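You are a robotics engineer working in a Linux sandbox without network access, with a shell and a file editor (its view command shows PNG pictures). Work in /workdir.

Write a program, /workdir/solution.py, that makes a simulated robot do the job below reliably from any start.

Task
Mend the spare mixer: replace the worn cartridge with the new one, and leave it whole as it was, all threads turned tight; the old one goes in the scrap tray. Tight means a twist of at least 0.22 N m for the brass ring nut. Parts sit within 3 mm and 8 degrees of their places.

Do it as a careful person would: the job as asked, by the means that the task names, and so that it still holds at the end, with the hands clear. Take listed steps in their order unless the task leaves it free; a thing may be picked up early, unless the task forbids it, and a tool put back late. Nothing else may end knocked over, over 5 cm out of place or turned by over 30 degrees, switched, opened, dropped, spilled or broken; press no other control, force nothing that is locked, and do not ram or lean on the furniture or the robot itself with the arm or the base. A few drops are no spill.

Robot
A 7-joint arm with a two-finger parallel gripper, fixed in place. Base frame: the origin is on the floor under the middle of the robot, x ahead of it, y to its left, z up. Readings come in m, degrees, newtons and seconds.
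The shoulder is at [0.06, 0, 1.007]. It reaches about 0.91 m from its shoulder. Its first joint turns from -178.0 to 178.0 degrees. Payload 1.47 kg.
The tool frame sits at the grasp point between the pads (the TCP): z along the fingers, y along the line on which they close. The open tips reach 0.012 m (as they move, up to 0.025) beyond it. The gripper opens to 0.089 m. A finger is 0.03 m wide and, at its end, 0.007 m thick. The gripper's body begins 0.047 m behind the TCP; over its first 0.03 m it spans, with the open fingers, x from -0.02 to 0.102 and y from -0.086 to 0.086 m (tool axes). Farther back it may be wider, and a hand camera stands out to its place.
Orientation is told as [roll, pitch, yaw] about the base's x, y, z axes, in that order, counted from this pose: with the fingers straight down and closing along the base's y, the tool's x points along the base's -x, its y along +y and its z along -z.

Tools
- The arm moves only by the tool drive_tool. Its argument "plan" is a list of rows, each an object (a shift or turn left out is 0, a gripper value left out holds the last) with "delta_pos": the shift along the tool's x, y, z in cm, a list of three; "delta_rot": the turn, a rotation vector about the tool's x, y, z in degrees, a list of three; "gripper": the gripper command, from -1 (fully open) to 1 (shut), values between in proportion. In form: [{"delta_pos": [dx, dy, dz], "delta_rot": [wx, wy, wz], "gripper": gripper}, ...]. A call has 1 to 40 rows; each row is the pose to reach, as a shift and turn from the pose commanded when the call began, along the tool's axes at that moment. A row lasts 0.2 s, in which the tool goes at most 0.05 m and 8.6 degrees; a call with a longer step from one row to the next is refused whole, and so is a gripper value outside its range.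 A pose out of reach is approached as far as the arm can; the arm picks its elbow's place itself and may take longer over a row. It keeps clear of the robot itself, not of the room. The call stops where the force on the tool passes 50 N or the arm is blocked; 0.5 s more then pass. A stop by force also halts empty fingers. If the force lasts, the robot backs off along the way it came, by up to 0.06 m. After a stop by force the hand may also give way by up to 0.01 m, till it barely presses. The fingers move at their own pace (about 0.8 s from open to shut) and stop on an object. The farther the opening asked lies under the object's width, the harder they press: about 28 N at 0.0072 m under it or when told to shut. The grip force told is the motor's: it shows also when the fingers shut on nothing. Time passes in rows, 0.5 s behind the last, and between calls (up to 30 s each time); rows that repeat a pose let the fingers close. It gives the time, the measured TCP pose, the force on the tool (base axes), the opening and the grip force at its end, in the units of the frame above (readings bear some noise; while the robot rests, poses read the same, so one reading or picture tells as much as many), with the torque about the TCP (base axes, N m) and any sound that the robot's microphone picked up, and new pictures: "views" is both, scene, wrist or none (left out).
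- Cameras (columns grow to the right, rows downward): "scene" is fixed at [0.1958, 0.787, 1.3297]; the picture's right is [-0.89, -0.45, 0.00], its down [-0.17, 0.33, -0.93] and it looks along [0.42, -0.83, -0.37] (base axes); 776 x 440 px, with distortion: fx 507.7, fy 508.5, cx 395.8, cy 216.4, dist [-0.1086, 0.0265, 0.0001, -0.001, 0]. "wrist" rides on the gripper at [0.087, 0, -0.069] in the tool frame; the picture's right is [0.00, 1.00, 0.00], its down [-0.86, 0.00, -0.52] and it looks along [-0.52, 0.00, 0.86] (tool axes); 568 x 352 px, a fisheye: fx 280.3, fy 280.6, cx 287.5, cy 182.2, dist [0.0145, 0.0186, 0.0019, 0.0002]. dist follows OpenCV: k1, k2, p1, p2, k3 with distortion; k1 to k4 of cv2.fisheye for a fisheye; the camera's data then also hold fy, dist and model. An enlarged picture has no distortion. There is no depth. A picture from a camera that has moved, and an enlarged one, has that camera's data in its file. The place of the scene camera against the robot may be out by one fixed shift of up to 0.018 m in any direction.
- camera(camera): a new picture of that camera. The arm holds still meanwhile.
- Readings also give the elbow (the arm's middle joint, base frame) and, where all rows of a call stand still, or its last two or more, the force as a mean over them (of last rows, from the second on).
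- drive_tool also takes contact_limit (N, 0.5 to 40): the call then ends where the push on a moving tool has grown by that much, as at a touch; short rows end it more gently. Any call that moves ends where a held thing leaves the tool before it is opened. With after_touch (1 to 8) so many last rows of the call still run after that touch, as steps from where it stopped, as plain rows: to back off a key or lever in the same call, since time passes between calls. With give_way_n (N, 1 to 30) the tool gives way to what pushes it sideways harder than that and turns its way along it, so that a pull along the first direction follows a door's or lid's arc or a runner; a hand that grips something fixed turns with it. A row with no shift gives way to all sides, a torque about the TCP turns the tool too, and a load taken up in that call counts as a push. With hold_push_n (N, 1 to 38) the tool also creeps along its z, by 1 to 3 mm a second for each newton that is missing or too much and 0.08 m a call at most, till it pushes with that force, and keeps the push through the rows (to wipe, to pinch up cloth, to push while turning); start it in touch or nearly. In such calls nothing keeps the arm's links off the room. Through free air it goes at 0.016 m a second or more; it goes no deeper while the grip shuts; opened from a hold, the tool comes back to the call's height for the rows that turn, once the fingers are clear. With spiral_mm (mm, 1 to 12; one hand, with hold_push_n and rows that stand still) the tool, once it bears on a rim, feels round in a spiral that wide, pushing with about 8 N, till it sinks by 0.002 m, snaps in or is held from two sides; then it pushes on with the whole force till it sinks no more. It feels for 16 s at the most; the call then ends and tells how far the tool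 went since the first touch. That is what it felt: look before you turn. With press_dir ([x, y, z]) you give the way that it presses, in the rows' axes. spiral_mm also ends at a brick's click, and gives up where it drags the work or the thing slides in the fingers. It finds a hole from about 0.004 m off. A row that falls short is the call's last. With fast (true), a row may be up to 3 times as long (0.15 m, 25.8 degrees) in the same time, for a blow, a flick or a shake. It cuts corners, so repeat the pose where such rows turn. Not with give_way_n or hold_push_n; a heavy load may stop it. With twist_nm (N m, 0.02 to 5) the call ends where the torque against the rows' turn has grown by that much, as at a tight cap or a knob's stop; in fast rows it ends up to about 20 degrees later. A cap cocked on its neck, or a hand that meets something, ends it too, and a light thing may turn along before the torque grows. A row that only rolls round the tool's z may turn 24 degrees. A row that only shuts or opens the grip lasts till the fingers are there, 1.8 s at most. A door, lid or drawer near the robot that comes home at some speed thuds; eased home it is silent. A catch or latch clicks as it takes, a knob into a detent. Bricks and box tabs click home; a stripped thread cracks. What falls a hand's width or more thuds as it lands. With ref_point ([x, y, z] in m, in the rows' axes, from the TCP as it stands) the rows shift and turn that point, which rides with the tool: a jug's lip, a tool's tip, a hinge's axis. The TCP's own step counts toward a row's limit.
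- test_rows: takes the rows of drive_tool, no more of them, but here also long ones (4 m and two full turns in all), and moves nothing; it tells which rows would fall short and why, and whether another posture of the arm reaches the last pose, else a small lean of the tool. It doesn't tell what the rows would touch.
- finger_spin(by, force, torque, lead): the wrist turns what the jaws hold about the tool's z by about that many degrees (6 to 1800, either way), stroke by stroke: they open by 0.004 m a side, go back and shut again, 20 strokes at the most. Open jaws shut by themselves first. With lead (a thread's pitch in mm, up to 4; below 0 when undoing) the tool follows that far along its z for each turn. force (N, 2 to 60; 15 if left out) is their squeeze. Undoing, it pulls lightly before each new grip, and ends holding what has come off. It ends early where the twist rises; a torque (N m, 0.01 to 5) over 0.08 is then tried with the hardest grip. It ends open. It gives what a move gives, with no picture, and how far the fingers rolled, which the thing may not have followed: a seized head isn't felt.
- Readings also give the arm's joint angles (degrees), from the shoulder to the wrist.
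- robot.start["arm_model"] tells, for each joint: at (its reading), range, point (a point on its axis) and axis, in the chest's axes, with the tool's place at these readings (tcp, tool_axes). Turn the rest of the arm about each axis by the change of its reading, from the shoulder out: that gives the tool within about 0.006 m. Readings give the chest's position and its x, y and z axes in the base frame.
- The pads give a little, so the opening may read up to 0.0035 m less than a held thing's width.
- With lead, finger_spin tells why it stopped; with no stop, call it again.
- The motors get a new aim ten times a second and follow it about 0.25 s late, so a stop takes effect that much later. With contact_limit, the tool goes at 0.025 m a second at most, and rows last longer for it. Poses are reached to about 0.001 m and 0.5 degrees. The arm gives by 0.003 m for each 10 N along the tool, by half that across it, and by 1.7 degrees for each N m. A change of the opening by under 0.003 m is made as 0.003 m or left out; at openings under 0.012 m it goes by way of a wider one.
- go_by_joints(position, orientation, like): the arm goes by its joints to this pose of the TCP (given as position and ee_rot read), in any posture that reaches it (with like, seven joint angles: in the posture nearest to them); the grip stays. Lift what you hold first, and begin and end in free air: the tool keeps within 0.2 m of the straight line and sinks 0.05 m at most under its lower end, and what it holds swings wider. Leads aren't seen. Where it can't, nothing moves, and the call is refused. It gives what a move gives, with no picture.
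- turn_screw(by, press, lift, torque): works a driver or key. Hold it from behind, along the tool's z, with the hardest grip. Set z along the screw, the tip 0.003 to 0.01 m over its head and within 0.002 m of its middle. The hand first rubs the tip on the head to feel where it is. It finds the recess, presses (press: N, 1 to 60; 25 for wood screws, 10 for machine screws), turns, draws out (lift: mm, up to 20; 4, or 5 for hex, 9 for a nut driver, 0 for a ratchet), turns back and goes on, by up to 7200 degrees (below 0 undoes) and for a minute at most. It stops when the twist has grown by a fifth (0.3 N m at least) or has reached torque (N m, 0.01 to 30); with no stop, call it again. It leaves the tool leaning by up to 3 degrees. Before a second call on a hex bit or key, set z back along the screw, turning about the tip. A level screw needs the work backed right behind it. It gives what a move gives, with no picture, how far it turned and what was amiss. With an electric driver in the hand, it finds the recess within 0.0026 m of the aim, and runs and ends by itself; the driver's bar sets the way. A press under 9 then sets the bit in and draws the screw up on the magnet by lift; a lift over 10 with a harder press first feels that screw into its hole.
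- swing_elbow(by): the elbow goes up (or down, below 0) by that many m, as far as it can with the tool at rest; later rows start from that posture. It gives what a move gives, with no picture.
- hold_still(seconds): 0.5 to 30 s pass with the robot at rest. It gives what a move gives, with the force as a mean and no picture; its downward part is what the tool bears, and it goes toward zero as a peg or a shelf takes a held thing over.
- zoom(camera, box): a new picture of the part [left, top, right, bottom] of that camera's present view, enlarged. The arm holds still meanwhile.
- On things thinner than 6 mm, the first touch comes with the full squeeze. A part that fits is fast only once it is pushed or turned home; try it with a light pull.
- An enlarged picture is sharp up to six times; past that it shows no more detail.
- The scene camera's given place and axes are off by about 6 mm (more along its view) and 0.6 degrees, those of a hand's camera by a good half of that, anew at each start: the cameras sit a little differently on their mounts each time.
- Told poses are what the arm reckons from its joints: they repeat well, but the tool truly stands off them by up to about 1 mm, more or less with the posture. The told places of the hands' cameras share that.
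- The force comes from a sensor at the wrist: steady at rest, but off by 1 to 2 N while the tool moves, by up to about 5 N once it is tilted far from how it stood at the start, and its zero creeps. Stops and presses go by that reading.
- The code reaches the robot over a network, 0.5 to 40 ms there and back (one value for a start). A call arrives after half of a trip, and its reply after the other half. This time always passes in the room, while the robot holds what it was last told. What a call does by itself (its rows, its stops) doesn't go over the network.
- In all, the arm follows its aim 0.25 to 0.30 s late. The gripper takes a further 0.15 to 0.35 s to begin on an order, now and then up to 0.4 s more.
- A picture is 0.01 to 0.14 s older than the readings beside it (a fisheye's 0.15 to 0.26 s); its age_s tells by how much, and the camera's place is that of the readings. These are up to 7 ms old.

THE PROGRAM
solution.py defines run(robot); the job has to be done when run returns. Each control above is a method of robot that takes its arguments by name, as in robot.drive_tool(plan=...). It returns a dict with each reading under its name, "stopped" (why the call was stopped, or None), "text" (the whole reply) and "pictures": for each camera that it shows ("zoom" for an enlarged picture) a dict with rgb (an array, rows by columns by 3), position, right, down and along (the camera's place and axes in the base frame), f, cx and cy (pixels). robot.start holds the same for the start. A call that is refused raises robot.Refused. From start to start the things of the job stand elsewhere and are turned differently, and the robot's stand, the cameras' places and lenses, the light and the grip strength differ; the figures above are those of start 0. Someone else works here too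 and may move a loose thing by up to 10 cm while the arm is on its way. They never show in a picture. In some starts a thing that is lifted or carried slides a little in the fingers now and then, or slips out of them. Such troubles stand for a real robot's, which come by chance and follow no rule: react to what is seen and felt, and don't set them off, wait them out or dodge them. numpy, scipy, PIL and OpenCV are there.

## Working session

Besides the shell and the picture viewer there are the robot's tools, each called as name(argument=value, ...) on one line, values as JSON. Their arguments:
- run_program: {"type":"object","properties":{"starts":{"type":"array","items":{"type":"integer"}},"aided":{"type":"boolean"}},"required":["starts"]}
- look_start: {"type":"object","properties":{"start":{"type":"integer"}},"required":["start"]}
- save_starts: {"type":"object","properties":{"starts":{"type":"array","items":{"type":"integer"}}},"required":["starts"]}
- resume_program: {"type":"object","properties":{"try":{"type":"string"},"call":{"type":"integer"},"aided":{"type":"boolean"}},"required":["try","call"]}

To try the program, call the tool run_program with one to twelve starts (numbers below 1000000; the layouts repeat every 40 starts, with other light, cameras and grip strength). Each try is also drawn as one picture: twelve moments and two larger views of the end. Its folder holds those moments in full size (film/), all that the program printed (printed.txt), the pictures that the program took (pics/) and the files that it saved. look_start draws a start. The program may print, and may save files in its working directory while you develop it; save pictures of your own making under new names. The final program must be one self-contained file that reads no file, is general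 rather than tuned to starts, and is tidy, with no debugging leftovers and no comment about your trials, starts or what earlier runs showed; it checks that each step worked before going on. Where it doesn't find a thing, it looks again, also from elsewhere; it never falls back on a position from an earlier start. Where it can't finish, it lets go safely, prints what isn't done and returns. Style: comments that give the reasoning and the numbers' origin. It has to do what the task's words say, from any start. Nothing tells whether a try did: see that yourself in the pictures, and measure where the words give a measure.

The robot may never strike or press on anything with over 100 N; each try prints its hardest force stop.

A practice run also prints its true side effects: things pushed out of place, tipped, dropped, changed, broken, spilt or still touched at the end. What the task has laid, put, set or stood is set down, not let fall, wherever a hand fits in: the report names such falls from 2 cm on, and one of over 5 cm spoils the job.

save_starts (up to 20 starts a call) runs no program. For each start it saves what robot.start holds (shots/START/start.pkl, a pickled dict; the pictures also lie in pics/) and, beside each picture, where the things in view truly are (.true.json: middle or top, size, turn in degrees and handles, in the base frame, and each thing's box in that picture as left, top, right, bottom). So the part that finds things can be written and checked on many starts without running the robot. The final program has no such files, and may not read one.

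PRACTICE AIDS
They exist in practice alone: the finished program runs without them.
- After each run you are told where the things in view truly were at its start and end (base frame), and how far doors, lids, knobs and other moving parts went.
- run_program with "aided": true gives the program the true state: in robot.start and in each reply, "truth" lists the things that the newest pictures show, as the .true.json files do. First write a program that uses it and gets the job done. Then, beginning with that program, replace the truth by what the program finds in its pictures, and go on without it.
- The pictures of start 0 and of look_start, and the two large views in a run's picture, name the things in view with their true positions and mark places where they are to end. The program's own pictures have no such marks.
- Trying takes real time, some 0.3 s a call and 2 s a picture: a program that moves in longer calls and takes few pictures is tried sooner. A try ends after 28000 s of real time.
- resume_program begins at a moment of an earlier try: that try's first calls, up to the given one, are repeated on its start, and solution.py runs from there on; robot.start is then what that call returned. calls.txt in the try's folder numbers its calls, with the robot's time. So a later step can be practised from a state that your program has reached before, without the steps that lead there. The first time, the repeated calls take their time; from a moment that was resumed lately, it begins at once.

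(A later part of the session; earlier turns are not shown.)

View /workdir/tmp/g.jpg

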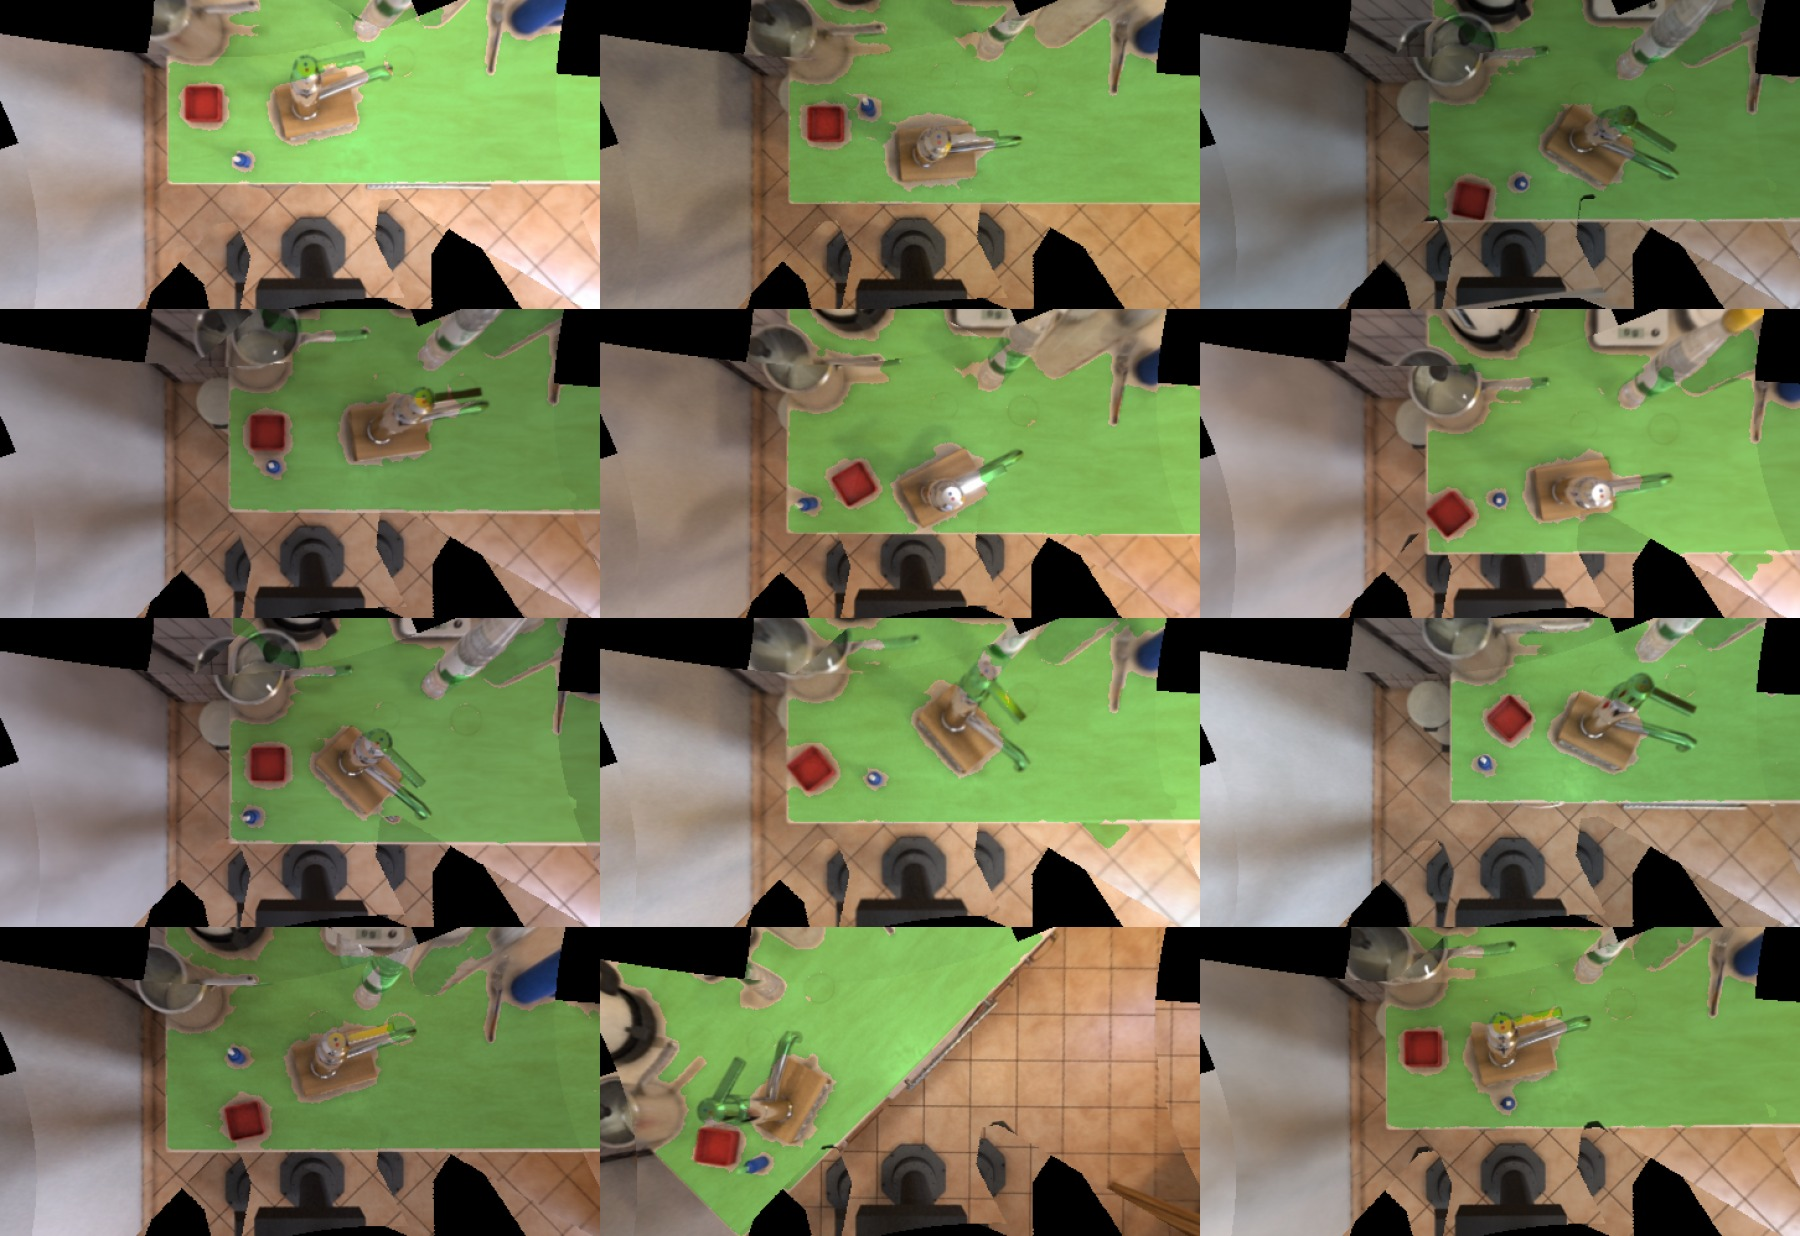

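```bash
cd /workdir && ls . dev tmp runs && cat mk.sh && cat dev/10_arm.py
```

```text
.:
__pycache__
dev
mk.sh
pics
runs
shots
solution.py
start0
tmp

dev:
10_arm.py
20_see.py
22_parts.py
24_map.py
30_eye.py
core0.py
dbg.py
e1.py
e10.py
e11.py
e12.py
e13.py
e14.py
e15.py
e16.py
e17.py
e18.py
e19.py
e2.py
e20.py
e21.py
e3.py
e4.py
e5.py
e6.py
e7.py
e8.py
e9.py
off.py
vlib.py

runs:
002_start1
004_start0
005_start0
006_start0
007_start0
008_start0
009_start0
010_start0
011_start0
012_start0
013_start0
014_start0
015_start0
016_start0
017_start0
018_start0
019_start0
020_start0
021_start0
022_start0
023_start0
024_start0
025_start0
026_start0
027_start0
028_start0
029_start27
029_start33
029_start5
029_start6
030_start41
030_start42
030_start43
030_start44
030_start47
030_start50
030_start51
030_start54
030_start58
030_start62
030_start67
030_start76

tmp:
cal0.npy
cal0.py
g.jpg
geo.lst
geo.py
geo2.py
geo3.py
geo4.py
grid.py
kin.py
m_scene0.jpg
m_scene1.jpg
m_scene2.jpg
m_scene3.jpg
m_wrist0.jpg
m_wrist1.jpg
m_wrist2.jpg
m_wrist3.jpg
mont.py
t1.py
t2.py
t3.py
t4.py
t5.py
tr.py
truths.txt
#!/bin/bash
# mk.sh EXPERIMENT : library + debug + experiment -> solution.py
cd /workdir; cat dev/[1-3][0-9]_*.py dev/dbg.py "$@" > solution.py; python -m pyflakes solution.py 2>/dev/null | head; python -m py_compile solution.py
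import math

import cv2
import numpy as np
from scipy.optimize import least_squares
from scipy.spatial.transform import Rotation

MM = 0.001
UP = np.array([0.0, 0.0, 1.0])
FULL_OPEN = 0.089
SHOULDER = np.array([0.06, 0.0, 1.007])


class Trouble(Exception):
    """A step did not work out."""


def unit(degrees):
    return np.array([math.cos(math.radians(degrees)), math.sin(math.radians(degrees)), 0.0])


def heading(v):
    return math.degrees(math.atan2(v[1], v[0]))


def wrap(degrees, period=360.0):
    return (degrees + period / 2) % period - period / 2


def turned(vector):
    return Rotation.from_rotvec(vector, degrees=True).as_matrix()


def turn_of(matrix):
    return Rotation.from_matrix(matrix).as_rotvec(degrees=True)


def at_height(p, z):
    return np.array([p[0], p[1], z])


class Pose:
    """A frame: its origin p and its axes, the columns of R."""

    def __init__(self, p, R=np.eye(3)):
        self.p, self.R = np.array(p, float), np.array(R, float)

    def __matmul__(self, other):
        return Pose(self.out(other.p), self.R @ other.R)

    def inverse(self):
        return Pose(-self.p @ self.R, self.R.T)

    def out(self, points):
        return np.asarray(points) @ self.R.T + self.p

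    def into(self, points):
        return (np.asarray(points) - self.p) @ self.R

    def shifted(self, by):
        return Pose(self.p + by, self.R)

    @property
    def yaw(self):
        return heading(self.R[:, 0])

    @property
    def tilt(self):
        return math.degrees(math.acos(np.clip(self.R[2, 2], -1, 1)))


def upright(p, yaw=0.0):
    return Pose(p, turned(UP * yaw))


FINGERS_DOWN = np.diag([-1.0, 1.0, -1.0])


def hand_pose(p, yaw, lean=(0.0, 0.0, 0.0)):
    """Fingers down, turned by yaw (the camera is on the side opposite to yaw), then leaned."""
    return Pose(p, turned(lean) @ turned(UP * yaw) @ FINGERS_DOWN)


def yaw_and_lean(pose):
    axis = np.cross(-UP, pose.R[:, 2])
    size = np.linalg.norm(axis)
    lean = axis / max(size, 1e-9) * math.degrees(math.atan2(size, -pose.R[2, 2]))
    return heading((turned(-lean) @ pose.R @ FINGERS_DOWN)[:, 0]), lean


def finger_reach(opening):
    """How far the tips stand beyond the TCP; the fingers swing on an arc."""
    return float(np.interp(opening, [0.0, 0.03, 0.053, 0.07, FULL_OPEN], [0.0242, 0.0245, 0.0223, 0.0185, 0.012]))


def bearing(p):
    return heading(np.asarray(p) - SHOULDER)


def wrist_angle(p, yaw):
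    """How far the last joint stands from the middle of its range."""
    return wrap(yaw - bearing(p) + 180)


class Arm:
    def __init__(self, robot):
        self.robot = robot
        self.reading = robot.start
        self.aim = self.pose

    @property
    def pose(self):
        turn = Rotation.from_euler("xyz", self.reading["ee_rot"], degrees=True).as_matrix()
        return Pose(self.reading["position"], turn @ FINGERS_DOWN)

    @property
    def opening(self):
        return self.reading["opening"]

    def drive(self, poses, opening=None, **options):
        rows = []
        for pose in poses:
            step = self.aim.inverse() @ pose
            rows.append({"delta_pos": (step.p * 100).tolist(), "delta_rot": turn_of(step.R).tolist()})
        if opening is not None:
            rows[0]["gripper"] = float(np.clip(1 - 2 * opening / FULL_OPEN, -1, 1))
        self.reading = self.robot.drive_tool(plan=rows, **options)
        self.aim = poses[-1]
        return self.reading["stopped"]

    def line(self, goal, step=0.04, turn=8.0):
        (yaw0, lean0), (yaw1, lean1) = yaw_and_lean(self.aim), yaw_and_lean(goal)
        start = self.aim.p
        wrist0, wrist1 = wrist_angle(start, yaw0), wrist_angle(goal.p, yaw1)
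        sweep = wrist1 - wrist0 + wrap(bearing(goal.p) - bearing(start))
        count = max(1, math.ceil(np.linalg.norm(goal.p - start) / step),
                    math.ceil((abs(sweep) + np.linalg.norm(lean1 - lean0)) / turn))
        return [hand_pose(start + (goal.p - start) * s, yaw0 + sweep * s, lean0 + (lean1 - lean0) * s)
                for s in np.arange(1, count + 1) / count]

    def move(self, goal, opening=None, step=0.04):
        poses = self.line(goal, step) + [goal]
        for first in range(0, len(poses), 40):
            if self.drive(poses[first:first + 40], opening):
                self.aim = self.pose
                raise Trouble("the arm was stopped on its way: %s" % self.reading["stopped"])

    def settle(self, goal, within=0.3 * MM):
        run_up = 4 * MM * (unit(bearing(goal.p) + 90) + UP)
        aim = goal
        self.move(aim.shifted(run_up))
        for k in range(5):
            self.drive([aim.shifted(run_up), aim.shifted(run_up), aim, aim])
            miss = goal.p - self.pose.p
            if np.linalg.norm(miss[:2]) < within:
                break
            aim = aim.shifted(miss * (1.0 if k == 0 else 0.6))
        return k, np.round(miss * 1000, 1)

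    def feel(self, depth, limit, step=0.005, **options):
        start = self.aim
        count = math.ceil(abs(depth) / step)
        stopped = self.drive([start.shifted(-UP * depth * (i + 1) / count) for i in range(count)], contact_limit=limit, **options)
        if stopped:
            self.aim = Pose(at_height(start.p, self.pose.p[2]), start.R)
        return stopped

    def rest(self, seconds=0.6):
        self.reading = self.robot.hold_still(seconds=seconds)

    def rise(self, by, step=0.03):
        self.move(self.aim.shifted(UP * by), step=step)

    def grip(self, opening):
        self.drive([self.aim], opening)

    def roll(self, by, pitch=0.0, step=20.0, **options):
        """Turns about the vertical, anticlockwise from above."""
        start = self.aim
        count = math.ceil(abs(by) / step)
        along = lambda a: Pose(start.p + UP * pitch * a / 360, turned(UP * a) @ start.R)
        stopped = self.drive([along(by * (i + 1) / count) for i in range(count)], **options)
        done = by
        if stopped:
            done = by / 2 + wrap(self.pose.yaw - start.yaw - by / 2)
            self.aim = along(done)
        return done, stopped
```

```bash
cd /workdir && cat dev/20_see.py dev/22_parts.py
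```

```text
class View:
    """One picture of the wrist camera."""

    def __init__(self, picture, hand, opening, mount):
        self.hand, self.opening, self.camera = hand, opening, hand @ mount
        self.rgb = np.asarray(picture["rgb"], np.float32)
        self.focal = np.array([picture["f"], picture.get("fy", picture["f"])])
        self.centre = np.array([picture["cx"], picture["cy"]])
        self.fisheye = picture["dist"] if picture.get("model") == "fisheye" else None
        self.clear = self.clear_of_fingers()
        self.edge_maps = {}

    def project(self, points):
        v = self.camera.into(points)
        if self.fisheye is None:
            return v[..., :2] / np.maximum(v[..., 2:], 1e-4) * self.focal + self.centre
        off = np.hypot(v[..., :1], v[..., 1:2]) + 1e-9
        angle = np.arctan2(off, v[..., 2:])
        angle = angle * (1 + sum(k * angle ** (2 * i + 2) for i, k in enumerate(self.fisheye)))
        return v[..., :2] / off * angle * self.focal + self.centre

    def shows(self, points):
        return lookup(self.clear, self.project(points)) > 0.99

    def clear_of_fingers(self):
        """The fingers are 30 mm wide and thicken from the tip up; this covers them with 1 mm to spare."""
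        clear = np.zeros(self.rgb.shape[:2], np.float32)
        clear[3:-3, 3:-3] = 1
        tip = finger_reach(self.opening) + MM
        for side in (-1, 1):
            corners = [(x, side * (self.opening / 2 + across), tip - up) for x in (-16 * MM, 16 * MM)
                       for up in np.arange(0, 0.071, 0.01) for across in (-MM, 9 * MM + 0.4 * up)]
            cv2.fillConvexPoly(clear, cv2.convexHull(self.project(self.hand.out(corners)).astype(np.int32)), 0)
        return clear

    def pixel_size(self, point):
        """The length that one pixel spans at that point."""
        around = self.project(point + MM * np.array([[0, 0, 0], self.camera.R[:, 0]]))
        return MM / max(np.linalg.norm(around[1] - around[0]), 1e-3)

    def edges(self, width):
        """Thin edges spread over about `width` pixels, as (cos, sin) of twice their direction."""
        level = max(0, round(2 * math.log2(max(width, 1.0))))
        if level not in self.edge_maps:
            width = 2 ** (level / 2)
            smooth = min(2.0, max(0.8, width / 2))
            image = cv2.GaussianBlur(np.log(self.rgb + 20), (0, 0), smooth)
            gx, gy = (cv2.Sobel(image, -1, *order) for order in ((1, 0), (0, 1)))
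            cos2, sin2 = (gx * gx - gy * gy).sum(2), 2 * (gx * gy).sum(2)
            size = np.hypot(cos2, sin2) + 1e-12
            strength = np.sqrt(size)
            angle = np.arctan2(sin2, cos2) / 2
            nx, ny = np.cos(angle), np.sin(angle)
            y, x = np.indices(size.shape, np.float32)
            ridge = np.ones(size.shape, bool)
            for side in (-1, 1):
                ridge &= strength >= cv2.remap(strength, x + side * nx, y + side * ny, cv2.INTER_LINEAR,
                                               borderMode=cv2.BORDER_REPLICATE)
            grain = max(np.percentile(strength, 35), 0.02 / smooth)
            weight = ridge * np.clip((strength / grain - 2) / 4, 0, 1) / size
            weight *= np.maximum(abs(nx), abs(ny)) ** -1
            maps = np.dstack([cos2 * weight, sin2 * weight]).astype(np.float32)
            self.edge_maps[level] = cv2.GaussianBlur(maps, (0, 0), width) * (2.5 * width), width
        return self.edge_maps[level]

    def support(self, pixels, normals, width):
        """How well the picture shows an edge across each normal at each pixel: -1 to 1."""
        found = lookup(self.edges(width)[0], pixels)
        nx, ny = normals[..., 0], normals[..., 1]
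        return found[..., 0] * (nx * nx - ny * ny) + found[..., 1] * (2 * nx * ny)


def lookup(image, pixels):
    grid = pixels.reshape(-1, pixels.shape[-2], 2).astype(np.float32)
    return cv2.remap(image, grid, None, cv2.INTER_LINEAR).reshape(pixels.shape[:-1] + image.shape[2:])


class Shape:
    """A thing as turned outlines (radius, height), boxes and marks; given in mm."""

    CELL = 0.1 * MM

    def __init__(self, outlines=(), boxes=(), cuts=(), plain=(), marks=(), spacing=1.2):
        self.boxes, self.cuts, self.plain = (np.reshape(b, (-1, 3, 2)) * MM for b in (boxes, cuts, plain))
        self.spacing = spacing * MM
        self.section = np.zeros((1900, 320), np.uint8)
        rings, self.walls = [np.array(m) * MM for m in marks], []
        for outline in (np.array(o) * MM for o in outlines):
            cv2.fillPoly(self.section, [np.round(outline / self.CELL).astype(np.int32)], 1)
            rings += [(0, 0, z, r) for r, z in outline if r > 0]
            self.walls += [(a, b) for a, b in zip(outline, outline[1:])
                           if b[1] - a[1] > 2 * MM + 3 * abs(b[0] - a[0]) and a[0] > 0]
        self.section = cv2.erode(self.section, np.ones((5, 5), np.uint8)).astype(bool)
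        points, tangents = [np.zeros((0, 3))], [np.zeros((0, 3))]
        for x, y, z, r in rings:
            a = np.linspace(0, 2 * np.pi, int(2 * np.pi * r / self.spacing), endpoint=False)
            ring = np.stack([x + r * np.cos(a), y + r * np.sin(a), z + 0 * a], 1)
            keep = ~self.within(self.cuts, ring, 0)
            points.append(ring[keep])
            tangents.append(np.stack([-np.sin(a), np.cos(a), 0 * a], 1)[keep])
        for index, box in enumerate(np.concatenate([self.boxes, self.cuts])):
            corners = np.array(np.meshgrid(*box)).reshape(3, -1).T
            for a in corners:
                for b in corners:
                    if np.count_nonzero(b - a) == 1 and (b - a).sum() > 0:
                        line, along = self.line(a, b, 0.5)
                        points.append(line)
                        tangents.append(along)
        self.points, self.tangents = np.concatenate(points), np.concatenate(tangents)

    def line(self, a, b, density=1.0):
        length = np.linalg.norm(b - a)
        count = int(np.clip(length / (self.spacing * density), 1, 60))
        steps = (np.arange(count)[:, None] + 0.5) / count
        return a + (b - a) * steps, np.tile((b - a) / length, (count, 1))

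    @staticmethod
    def within(boxes, points, shrink):
        hit = np.zeros(points.shape[:-1], bool)
        for box in boxes:
            hit |= np.all((points > box[:, 0] + shrink) & (points < box[:, 1] - shrink), axis=-1)
        return hit

    def solid(self, points):
        r = (np.hypot(points[..., 0], points[..., 1]) / self.CELL + 0.5).astype(int)
        z = np.floor(points[..., 2] / self.CELL + 0.5).astype(int)
        rows, columns = self.section.shape
        hit = self.section[np.clip(z, 0, rows - 1), np.minimum(r, columns - 1)] & (z > 0)
        hit &= ~self.within(self.cuts, points, -0.2 * MM)
        return hit | self.within(self.boxes, points, 0.2 * MM) | self.within(self.plain, points, 0)

    def edges(self, eye):
        """Its creases, and the outlines of its round walls as seen from `eye`."""
        points, tangents = [self.points], [self.tangents]
        for (r0, z0), (r1, z1) in self.walls:
            far = math.hypot(eye[0], eye[1])
            if far > r0:
                for side in (-1, 1):
                    way = unit(heading(eye) + side * math.degrees(math.acos(r0 / far)))
                    line, along = self.line(way * r0 + UP * z0, way * r1 + UP * z1)
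                    points.append(line)
                    tangents.append(along)
        return np.concatenate(points), np.concatenate(tangents)


SIGHT_STEPS = np.concatenate([np.arange(0.5, 6, 0.7), np.arange(6, 50, 1.8), np.arange(50, 150, 4)]) * MM


def hidden(points, eye, solids):
    """Which points the solids, given as (shape, pose), hide from the eye."""
    way = eye - points
    far = np.linalg.norm(way, axis=1, keepdims=True)
    sight = points[:, None] + (way / far)[:, None] * np.minimum(SIGHT_STEPS, far)[..., None]
    blocked = np.zeros(len(points), bool)
    for shape, pose in solids:
        blocked |= shape.solid(pose.into(sight)).any(1)
    return blocked


def visible_edges(view, thing, pose, others=(), most=5000):
    """The edges of a thing, a list of (shape, height), that the view shows; in the thing's frame."""
    eye = pose.into(view.camera.p)
    parts = [shape.edges(eye - UP * height) for shape, height in thing]
    points = np.concatenate([p + UP * height for (p, _), (_, height) in zip(parts, thing)])
    tangents = np.concatenate([t for _, t in parts])
    world = pose.out(points)
    keep = view.shows(world)
    keep[keep] = np.arange(keep.sum()) % math.ceil((keep.sum() + 1) / most) == 0
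    solids = [(shape, pose @ Pose(UP * height)) for shape, height in thing] + list(others)
    keep[keep] = ~hidden(world[keep], view.camera.p, solids)
    return points[keep], tangents[keep]


def image_edges(view, points, tangents):
    pixels = view.project(points)
    along = view.project(points + 0.2 * MM * tangents) - pixels
    return pixels, along[..., ::-1] * [1, -1] / (np.linalg.norm(along, axis=-1, keepdims=True) + 1e-9)


def fit(views, thing, pose, slack, start=1.5 * MM, frame=np.eye(3), others=(), prior=None):
    """Pulls the thing's edges onto those of the pictures. Returns its pose and the share of edges found."""
    slack = np.array(slack, float) * np.repeat([MM, math.pi / 180], 3)
    free = slack > 0
    prior = prior or pose
    width = start
    while True:
        seen = [(view, *visible_edges(view, thing, pose, others)) for view in views]
        seen = [s for s in seen if len(s[1]) >= 30]
        if not seen:
            return pose, 0.0
        finest = max(0.12 * MM, min(view.pixel_size(pose.out(points.mean(0))) for view, points, _ in seen))
        for _ in range(6):
            strayed = np.concatenate([(pose.p - prior.p) @ frame, np.radians(turn_of(pose.R @ prior.R.T)) @ frame])
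            stiffness = np.diag(slack[free] ** -2.0)
            pull = -stiffness @ strayed[free]
            support = []
            for view, points, tangents in seen:
                world = pose.out(points)
                pixels, normals = image_edges(view, world, tangents @ pose.R.T)
                spread = view.edges(width / view.pixel_size(world.mean(0)))[1]
                before, here, after = (np.maximum(view.support(pixels + normals * spread * s, normals, spread), 0)
                                       for s in (-0.5, 0, 0.5))
                shift = np.stack([((view.project(world + 0.1 * MM * axis) - pixels) * normals).sum(1)
                                  for axis in frame.T], 1) / (0.1 * MM)
                effect = np.hstack([shift, np.cross((world - pose.p) @ frame, shift)])[:, free]
                trust = 0.1 / spread ** 2 / np.maximum(here, 1)
                stiffness = stiffness + effect.T @ (effect * (here * trust)[:, None])
                pull = pull + effect.T @ ((after - before) * spread * trust)
                support.append(np.minimum(here, 1))
            step = np.zeros(6)
            step[free] = 1.4 * np.linalg.solve(stiffness, pull)
            pose = Pose(pose.p + frame @ step[:3], turned(np.degrees(frame @ step[3:])) @ pose.R)
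        if width <= finest * 1.2:
            return pose, float(np.concatenate(support).mean())
        width = max(width / 2, finest)


def search(views, thing, poses, reach, frame=np.eye(3), others=()):
    """Slides the thing, in each of these poses, up to `reach` along the frame's first two axes.
    Returns the best place for each pose as (share of edges found, pose), best first."""
    step = max(reach / 9, 1.2 * MM)
    line = np.arange(-reach, reach + step / 2, step)
    shifts = np.stack(np.meshgrid(line, line), -1).reshape(-1, 2)
    found = []
    for pose in poses:
        total, count = np.zeros(len(shifts)), 0
        for view in views:
            points, tangents = visible_edges(view, thing, pose, others, most=350)
            if len(points) < 20:
                continue
            world = pose.out(points)
            pixels, normals = image_edges(view, world, tangents @ pose.R.T)
            slopes = np.stack([view.project(world + MM * axis) - pixels for axis in frame.T[:2]]) / MM
            width = 0.6 * step / view.pixel_size(world.mean(0))
            total += np.clip(view.support(pixels + np.tensordot(shifts, slopes, 1), normals, width), -1, 1).sum(1)
            count += len(points)
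        if count:
            found.append((total.max() / (count + 20), pose.shifted(frame[:, :2] @ shifts[total.argmax()])))
    return sorted(found, key=lambda f: -f[0])


CARTRIDGE = Shape([[(0, 0), (14.4, 0), (15, 0.8), (15, 34), (10.5, 34), (10.5, 42.8), (9.3, 44.2), (0, 44.2)]],
                  boxes=[[-4.3, 4.3, -4.3, 4.3, 44, 63.6], [-2.8, 2.8, -18.1, -14.6, 0, 18]])
NUT = Shape([[(20, 0), (23, 0.6), (22.9, 29), (22.2, 30), (12, 30), (11.1, 29), (11.1, 26), (20, 26)]])
DOME = Shape([[(24.4, 0), (26.9, 0), (27, 38), (25, 43), (18.2, 47), (13.3, 47), (12.5, 46), (24.4, 41)]])
LEVER = Shape([[(0, 0), (21, 0.6), (21, 17), (20, 22), (13.2, 26), (0, 26)]],
              boxes=[[18, 88, -7, 7, 17.3, 23.2]], marks=[(0, 4, 26.2, 2.5), (0, -4, 26.2, 2.5)])
BODY = Shape([[(0, 28), (30, 28), (30, 35), (26.9, 36), (26.9, 104), (26.1, 105), (18.9, 105), (18.9, 124.1),
               (18.3, 125.5), (16.3, 125.5), (15.6, 124.1), (15.6, 105), (0, 105)]],
             boxes=[[-59.5, 109, -59.6, 59.6, 0, 28]], cuts=[[-3.8, 3.8, -19, -15.5, 105, 125.5]],
             plain=[[20, 168, -11, 11, 50, 125]])
TRAY = Shape(boxes=[[-40, 40, -40, 40, 0, 22]], cuts=[[-37, 37, -37, 37, 4, 22]], spacing=3)
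```

```bash
cd /workdir && cat dev/24_map.py dev/30_eye.py dev/dbg.py dev/vlib.py dev/e21.py; cat tmp/tr.py tmp/grid.py
```

```text
CELL = 3 * MM
CELLS = np.stack(np.meshgrid(np.arange(0.2, 0.95, CELL), np.arange(-0.65, 0.8, CELL), indexing="ij"), -1)


def level(z):
    return np.dstack([CELLS, np.full(CELLS.shape[:2], z)])


def blur(image, length):
    return cv2.GaussianBlur(image.astype(np.float32), (0, 0), length / CELL)


def plan(view, z, image=None):
    """The picture laid onto the level z, as log colours, and where it is valid."""
    points = level(z)
    image = np.log(cv2.GaussianBlur(view.rgb, (0, 0), 0.7) + 10) if image is None else image
    steep = np.linalg.norm(points - view.camera.p, axis=-1) < 2.2 * (view.camera.p[2] - z)
    return lookup(image, view.project(points)), view.shows(points) & steep


def counter_height(views):
    """The level on which the views agree best."""
    def agreement(z):
        total, squares, count = 0, 0, 0
        for view in views:
            image, valid = plan(view, z)
            detail = blur(image, 3 * MM) - blur(image, 9 * MM)
            detail *= (valid / (np.linalg.norm(detail, axis=-1) + 0.01))[..., None]
            total, squares, count = total + detail, squares + (detail ** 2).sum(), count + valid
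        return ((total ** 2).sum() - squares) / max((count * (count - 1)).sum(), 1)

    rough = max(np.arange(0.7, 1.02, 0.015), key=agreement)
    return max(rough + np.arange(-0.009, 0.01, 0.003), key=agreement)


def peaks(score, apart, count):
    """The cells with the highest values, `apart` from each other."""
    score, found = score.copy(), []
    while len(found) < count and score.max() > 0:
        found.append(np.unravel_index(score.argmax(), score.shape))
        score[np.linalg.norm(CELLS - CELLS[found[-1]], axis=-1) < apart] = 0
    return found


def patches(views, z, tint, size, count=3):
    """Poses of rectangles of that size on the level z that stand out by their tint (weights of log R, G, B)."""
    shade = np.zeros(CELLS.shape[:2])
    for view in views:
        image, valid = plan(view, z)
        tinted = image @ np.array(tint)
        shade = np.maximum(shade, valid * (1 - abs(tinted - np.median(tinted[valid]) - 1)))
    yaws, contrasts = np.arange(0, 180, 5), []
    line = np.arange(-45, 46) * CELL
    for yaw in yaws:
        inside = upright(np.zeros(3), yaw).into(np.stack(np.meshgrid(line, line, [0], indexing="ij"), -1))[:, :, 0, :2]
        beyond = (abs(inside) - np.array(size) / 2).max(-1)
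        core, rim = beyond < 0, (beyond > 0) & (beyond < 15 * MM)
        contrasts.append(cv2.filter2D(shade, -1, core / core.sum() - rim / rim.sum()))
    near = np.linalg.norm(CELLS - SHOULDER[:2], axis=-1) < 0.76
    return [upright(at_height(CELLS[cell], z), yaws[np.argmax(contrasts, 0)[cell]])
            for cell in peaks(np.max(contrasts, 0) * near, max(size), count)]


def disc(radius):
    return cv2.getStructuringElement(cv2.MORPH_ELLIPSE, (2 * round(radius / CELL) + 1,) * 2)


def bare_counter(views, z, around):
    """The cells that show smooth worktop, joined to that which lies round the point `around`."""
    ring = abs(np.linalg.norm(CELLS - around[:2], axis=-1) - 0.13) < 0.02
    bare = np.zeros(ring.shape, bool)
    for view in views:
        image, valid = plan(view, z)
        slope = np.linalg.norm(np.concatenate(np.gradient(image, axis=(0, 1)), -1), axis=-1)
        smooth = valid & (slope < 0.06)
        if (ring & smooth).sum() < 300:
            continue
        hue = blur(np.diff(image), CELL)
        like = smooth & (np.linalg.norm(hue - np.median(hue[ring & smooth], 0), axis=-1) < 0.1)
        labels = cv2.connectedComponents(cv2.morphologyEx(like.astype(np.uint8), cv2.MORPH_OPEN, disc(9 * MM)))[1]
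        sizes = np.bincount(labels[ring], minlength=labels.max() + 1)
        bare |= (sizes > 150)[labels] & (labels > 0)
    return bare


def told_pose(picture):
    axes = np.array([picture["right"], picture["down"], picture["along"]]).T
    return Pose(picture["position"], Rotation.from_matrix(axes).as_matrix())


class Eye:
    """The wrist camera."""

    def __init__(self, arm):
        self.arm = arm
        picture = arm.robot.start.get("pictures", {}).get("wrist") or arm.robot.camera(camera="wrist")["pictures"]["wrist"]
        self.told_mount = self.mount = arm.pose.inverse() @ told_pose(picture)
        self.lens = View(picture, Pose(np.zeros(3)), FULL_OPEN, self.mount)

    def view(self, picture):
        hand = Pose(self.arm.pose.p, told_pose(picture).R @ self.told_mount.R.T)
        return View(picture, hand, self.arm.opening, self.mount)

    def wide(self):
        self.arm.rest()
        return self.view(self.arm.robot.camera(camera="wrist")["pictures"]["wrist"])

    def close(self, point, radius):
        """An enlarged picture of what lies within `radius` of a point."""
        self.arm.rest()
        point = self.arm.pose.into(point)
        size = np.array(self.lens.rgb.shape[1::-1])
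        half = np.clip(radius / np.linalg.norm(point - self.mount.p) * self.lens.focal[0], size[0] / 12, size[1] / 2)
        middle = np.clip(self.lens.project(point), half, size - half)
        box = [int(v) for v in (*(middle - half), *(middle + half))]
        return self.view(self.arm.robot.zoom(camera="wrist", box=box)["pictures"]["zoom"])
def say(arm,tag):
    r=arm.reading
    print(tag,'t',r['clock'],'p',r['position'],r['ee_rot'],'F',r['force'],'M',r['torque'],'o',r['opening'], [l[:60] for l in r['text'].split('\n') if l.split(':')[0] not in ('clock','position','ee_rot','force','torque','opening','grasp_force','joint angles','elbow','chest position','chest axes') and 'joints allow' not in l])
def tru(robot,*names):
    T=robot.camera(camera='scene').get('truth',[])
    print('    ',[(t['name'][:9],t['centre'],t['yaw'],t.get('tilt')) for t in T if any(k in t['name'] for k in names) and 'centre' in t and 'yaw' in t])
def zoom_at(arm,P,size):
    cam=arm.pose@Pose([0.087,0,-0.069],np.array([[0,1,0],[-0.855,0,-0.518],[-0.518,0,0.855]]).T)
    v=cam.into(P); th=math.atan2(np.hypot(v[0],v[1]),v[2]); u=v[:2]/np.hypot(v[0],v[1])*th*280+[287.5,182]
    h=max(48,size/np.linalg.norm(v)*280); u=np.clip(u,h,np.array([568,352])-h)
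    return arm.robot.zoom(camera='wrist',box=[int(u[0]-h),int(u[1]-h),int(u[0]+h),int(u[1]+h)])['pictures']['zoom']
_n=[0]
def show(views,thing,pose,name,others=()):
    for view in views:
        im=np.clip(view.rgb[:,:,::-1],0,255).astype(np.uint8).copy()
        p,t=visible_edges(view,thing,pose,others)
        for a in view.project(pose.out(p)): cv2.circle(im,tuple(np.round(a*16).astype(int)),12,(0,255,0),-1,cv2.LINE_AA,4)
        _n[0]+=1; cv2.imwrite('fit_%03d_%s.jpg'%(_n[0],name),im)
def ps(pose): return '%s yaw %.1f tilt %.1f'%(np.round(pose.p*1000,2).tolist(),pose.yaw,pose.tilt)
CAL0=Pose([0.00175613,0.00367854,0.00038749],Rotation.from_rotvec([0.00332515,-0.00491444,-0.00410982]).as_matrix())
def begin(robot):
    arm=Arm(robot); arm.rest(); arm.aim=arm.pose; eye=Eye(arm)
    eye.mount=Pose([0.0867,0.0001,-0.0696],eye.told_mount.R)@CAL0
    return arm,eye
def tour(eye,c,z,ys,rad,h=0.035):
    vs=[]
    for y in ys:
        eye.arm.move(hand_pose(at_height(c,z+h),y),FULL_OPEN); vs.append(eye.close(at_height(c,z-0.02),rad))
    return vs
def inhand(eye,held,shape,h=0.03,rad=0.04):
    arm=eye.arm; P=arm.pose@held; v=eye.close(P.out([0,0,h]),rad); P=v.hand@held
    P2,q=fit([v],[(shape,0)],P,[5,1,5,1,5,5 if shape in (CARTRIDGE,LEVER) else 0],frame=v.hand.R); show([v],[(shape,0)],P2,'held')
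    h=v.hand.inverse()@P2; print('inhand',np.round(h.p*1000,2),np.round(turn_of(h.R@held.R.T),1),round(q,2)); return h
import sys,glob,json,pickle; sys.path.insert(0,'/workdir/dev')
from off import load
for _f in sorted(glob.glob('/workdir/dev/[1-2][0-9]_*.py')): exec(compile(open(_f).read(),_f,'exec'))
_x=np.load('/workdir/tmp/cal0.npy'); CAL0=Pose(_x[:3],Rotation.from_rotvec(_x[3:]).as_matrix())
np.set_printoptions(precision=2,suppress=True,linewidth=200)
def draw(view,thing,pose,others=(),scale=1,crop=None):
    im=cv2.resize(np.clip(view.rgb[:,:,::-1],0,255).astype(np.uint8),None,fx=scale,fy=scale,interpolation=cv2.INTER_CUBIC)
    p,t=visible_edges(view,thing,pose,others); u=(view.project(pose.out(p))+0.5)*scale-0.5
    for a in u: cv2.circle(im,tuple(np.round(a*16).astype(int)),12,(0,255,0),-1,cv2.LINE_AA,4)
    return im
def mont(ims,cols,f='/workdir/tmp/g.jpg',w=None):
    w=w or ims[0].shape[1]; h=int(ims[0].shape[0]*w/ims[0].shape[1]); ims=[cv2.resize(i,(w,h),interpolation=cv2.INTER_AREA) for i in ims]
    while len(ims)%cols: ims.append(ims[0]*0)
    cv2.imwrite(f,np.vstack([np.hstack(ims[i:i+cols]) for i in range(0,len(ims),cols)]),[1,92])
sys.path.insert(0,'/workdir/tmp'); from tr import truth
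def unpack(d): return View(d,Pose(*d['hand']),d['opening'],Pose(*d['mount']))
def surveys():
    for f in sorted(glob.glob('/workdir/runs/030_start*/survey.pkl')):
        yield int(f.split('start')[1].split('/')[0]),[unpack(d) for d in pickle.load(open(f,'rb'))]
import pickle
def leaned_out(b,deg): return np.cross(-UP,unit(b))*deg
def pack(v,eye): return dict(hand=(v.hand.p,v.hand.R),mount=(eye.mount.p,eye.mount.R),opening=v.opening,rgb=v.rgb.astype(np.uint8),f=v.focal[0],fy=v.focal[1],cx=v.centre[0],cy=v.centre[1],dist=v.fisheye,model='fisheye')
def run(robot):
    arm=Arm(robot); eye=Eye(arm); out=[pack(eye.view(robot.start['pictures']['wrist']),eye)]
    bs=(-18,8,32) if bearing(arm.pose.p)<8 else (32,8,-18)
    for k,b in enumerate(bs):
        goal=hand_pose(at_height(SHOULDER+unit(b)*(0.42 if b==8 else 0.46),1.2),b+180,leaned_out(b,30))
        arm.reading=robot.go_by_joints(position=goal.p.tolist(),orientation=Rotation.from_matrix(goal.R@FINGERS_DOWN).as_euler('xyz',degrees=True).tolist(),like=[b,0,0,80,0,80,0]); arm.aim=arm.pose
        out.append(pack(eye.wide(),eye))
    pickle.dump(out,open('survey.pkl','wb'))
import pickle, json, numpy as np
def truth(s):
    T={}
    for c in ['scene','wrist']:
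        for t in json.load(open(f'/workdir/shots/{s}/pics/000_{c}.true.json'))['things']:
            T[t['name']]=t
    return T
if __name__=='__main__':
  for s in range(40):
    d=pickle.load(open(f'shots/{s}/start.pkl','rb'))
    T=truth(s)
    g=lambda n:(T[n].get('centre',T[n].get('top')),T[n]['yaw']) if n in T else None
    print(s,np.round(d['position'],2),'dome',g('chrome dome'),'new',g('new cartridge'),'tray',g('mixer scrap'),[k for k in T if k not in('chrome dome','new cartridge','mixer scrap','spare mixer','mixer lever','scrap tray')], T['spare mixer']['size']==[0.228,0.12,0.126])
import sys, cv2, numpy as np
out=sys.argv[1]; cols=int(sys.argv[2]); w=int(sys.argv[3]); fs=sys.argv[4:]
ims=[]
for f in fs:
    im=cv2.imread(f); h=int(im.shape[0]*w/im.shape[1]); im=cv2.resize(im,(w,h),interpolation=cv2.INTER_AREA if w<im.shape[1] else cv2.INTER_CUBIC)
    p=f.split('/'); cv2.putText(im,(p[-3] if len(p)>2 else '')+' '+p[-1][:-4],(3,14),0,0.5,(0,0,255),1); ims.append(im)
rows=[]
for i in range(0,len(ims),cols):
    r=ims[i:i+cols]; H=max(x.shape[0] for x in r)
    r=[np.pad(x,((0,H-x.shape[0]),(0,0),(0,0))) for x in r]
    while len(r)<cols: r.append(r[0]*0)
    rows.append(np.hstack(r))
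cv2.imwrite(out,np.vstack(rows))
```

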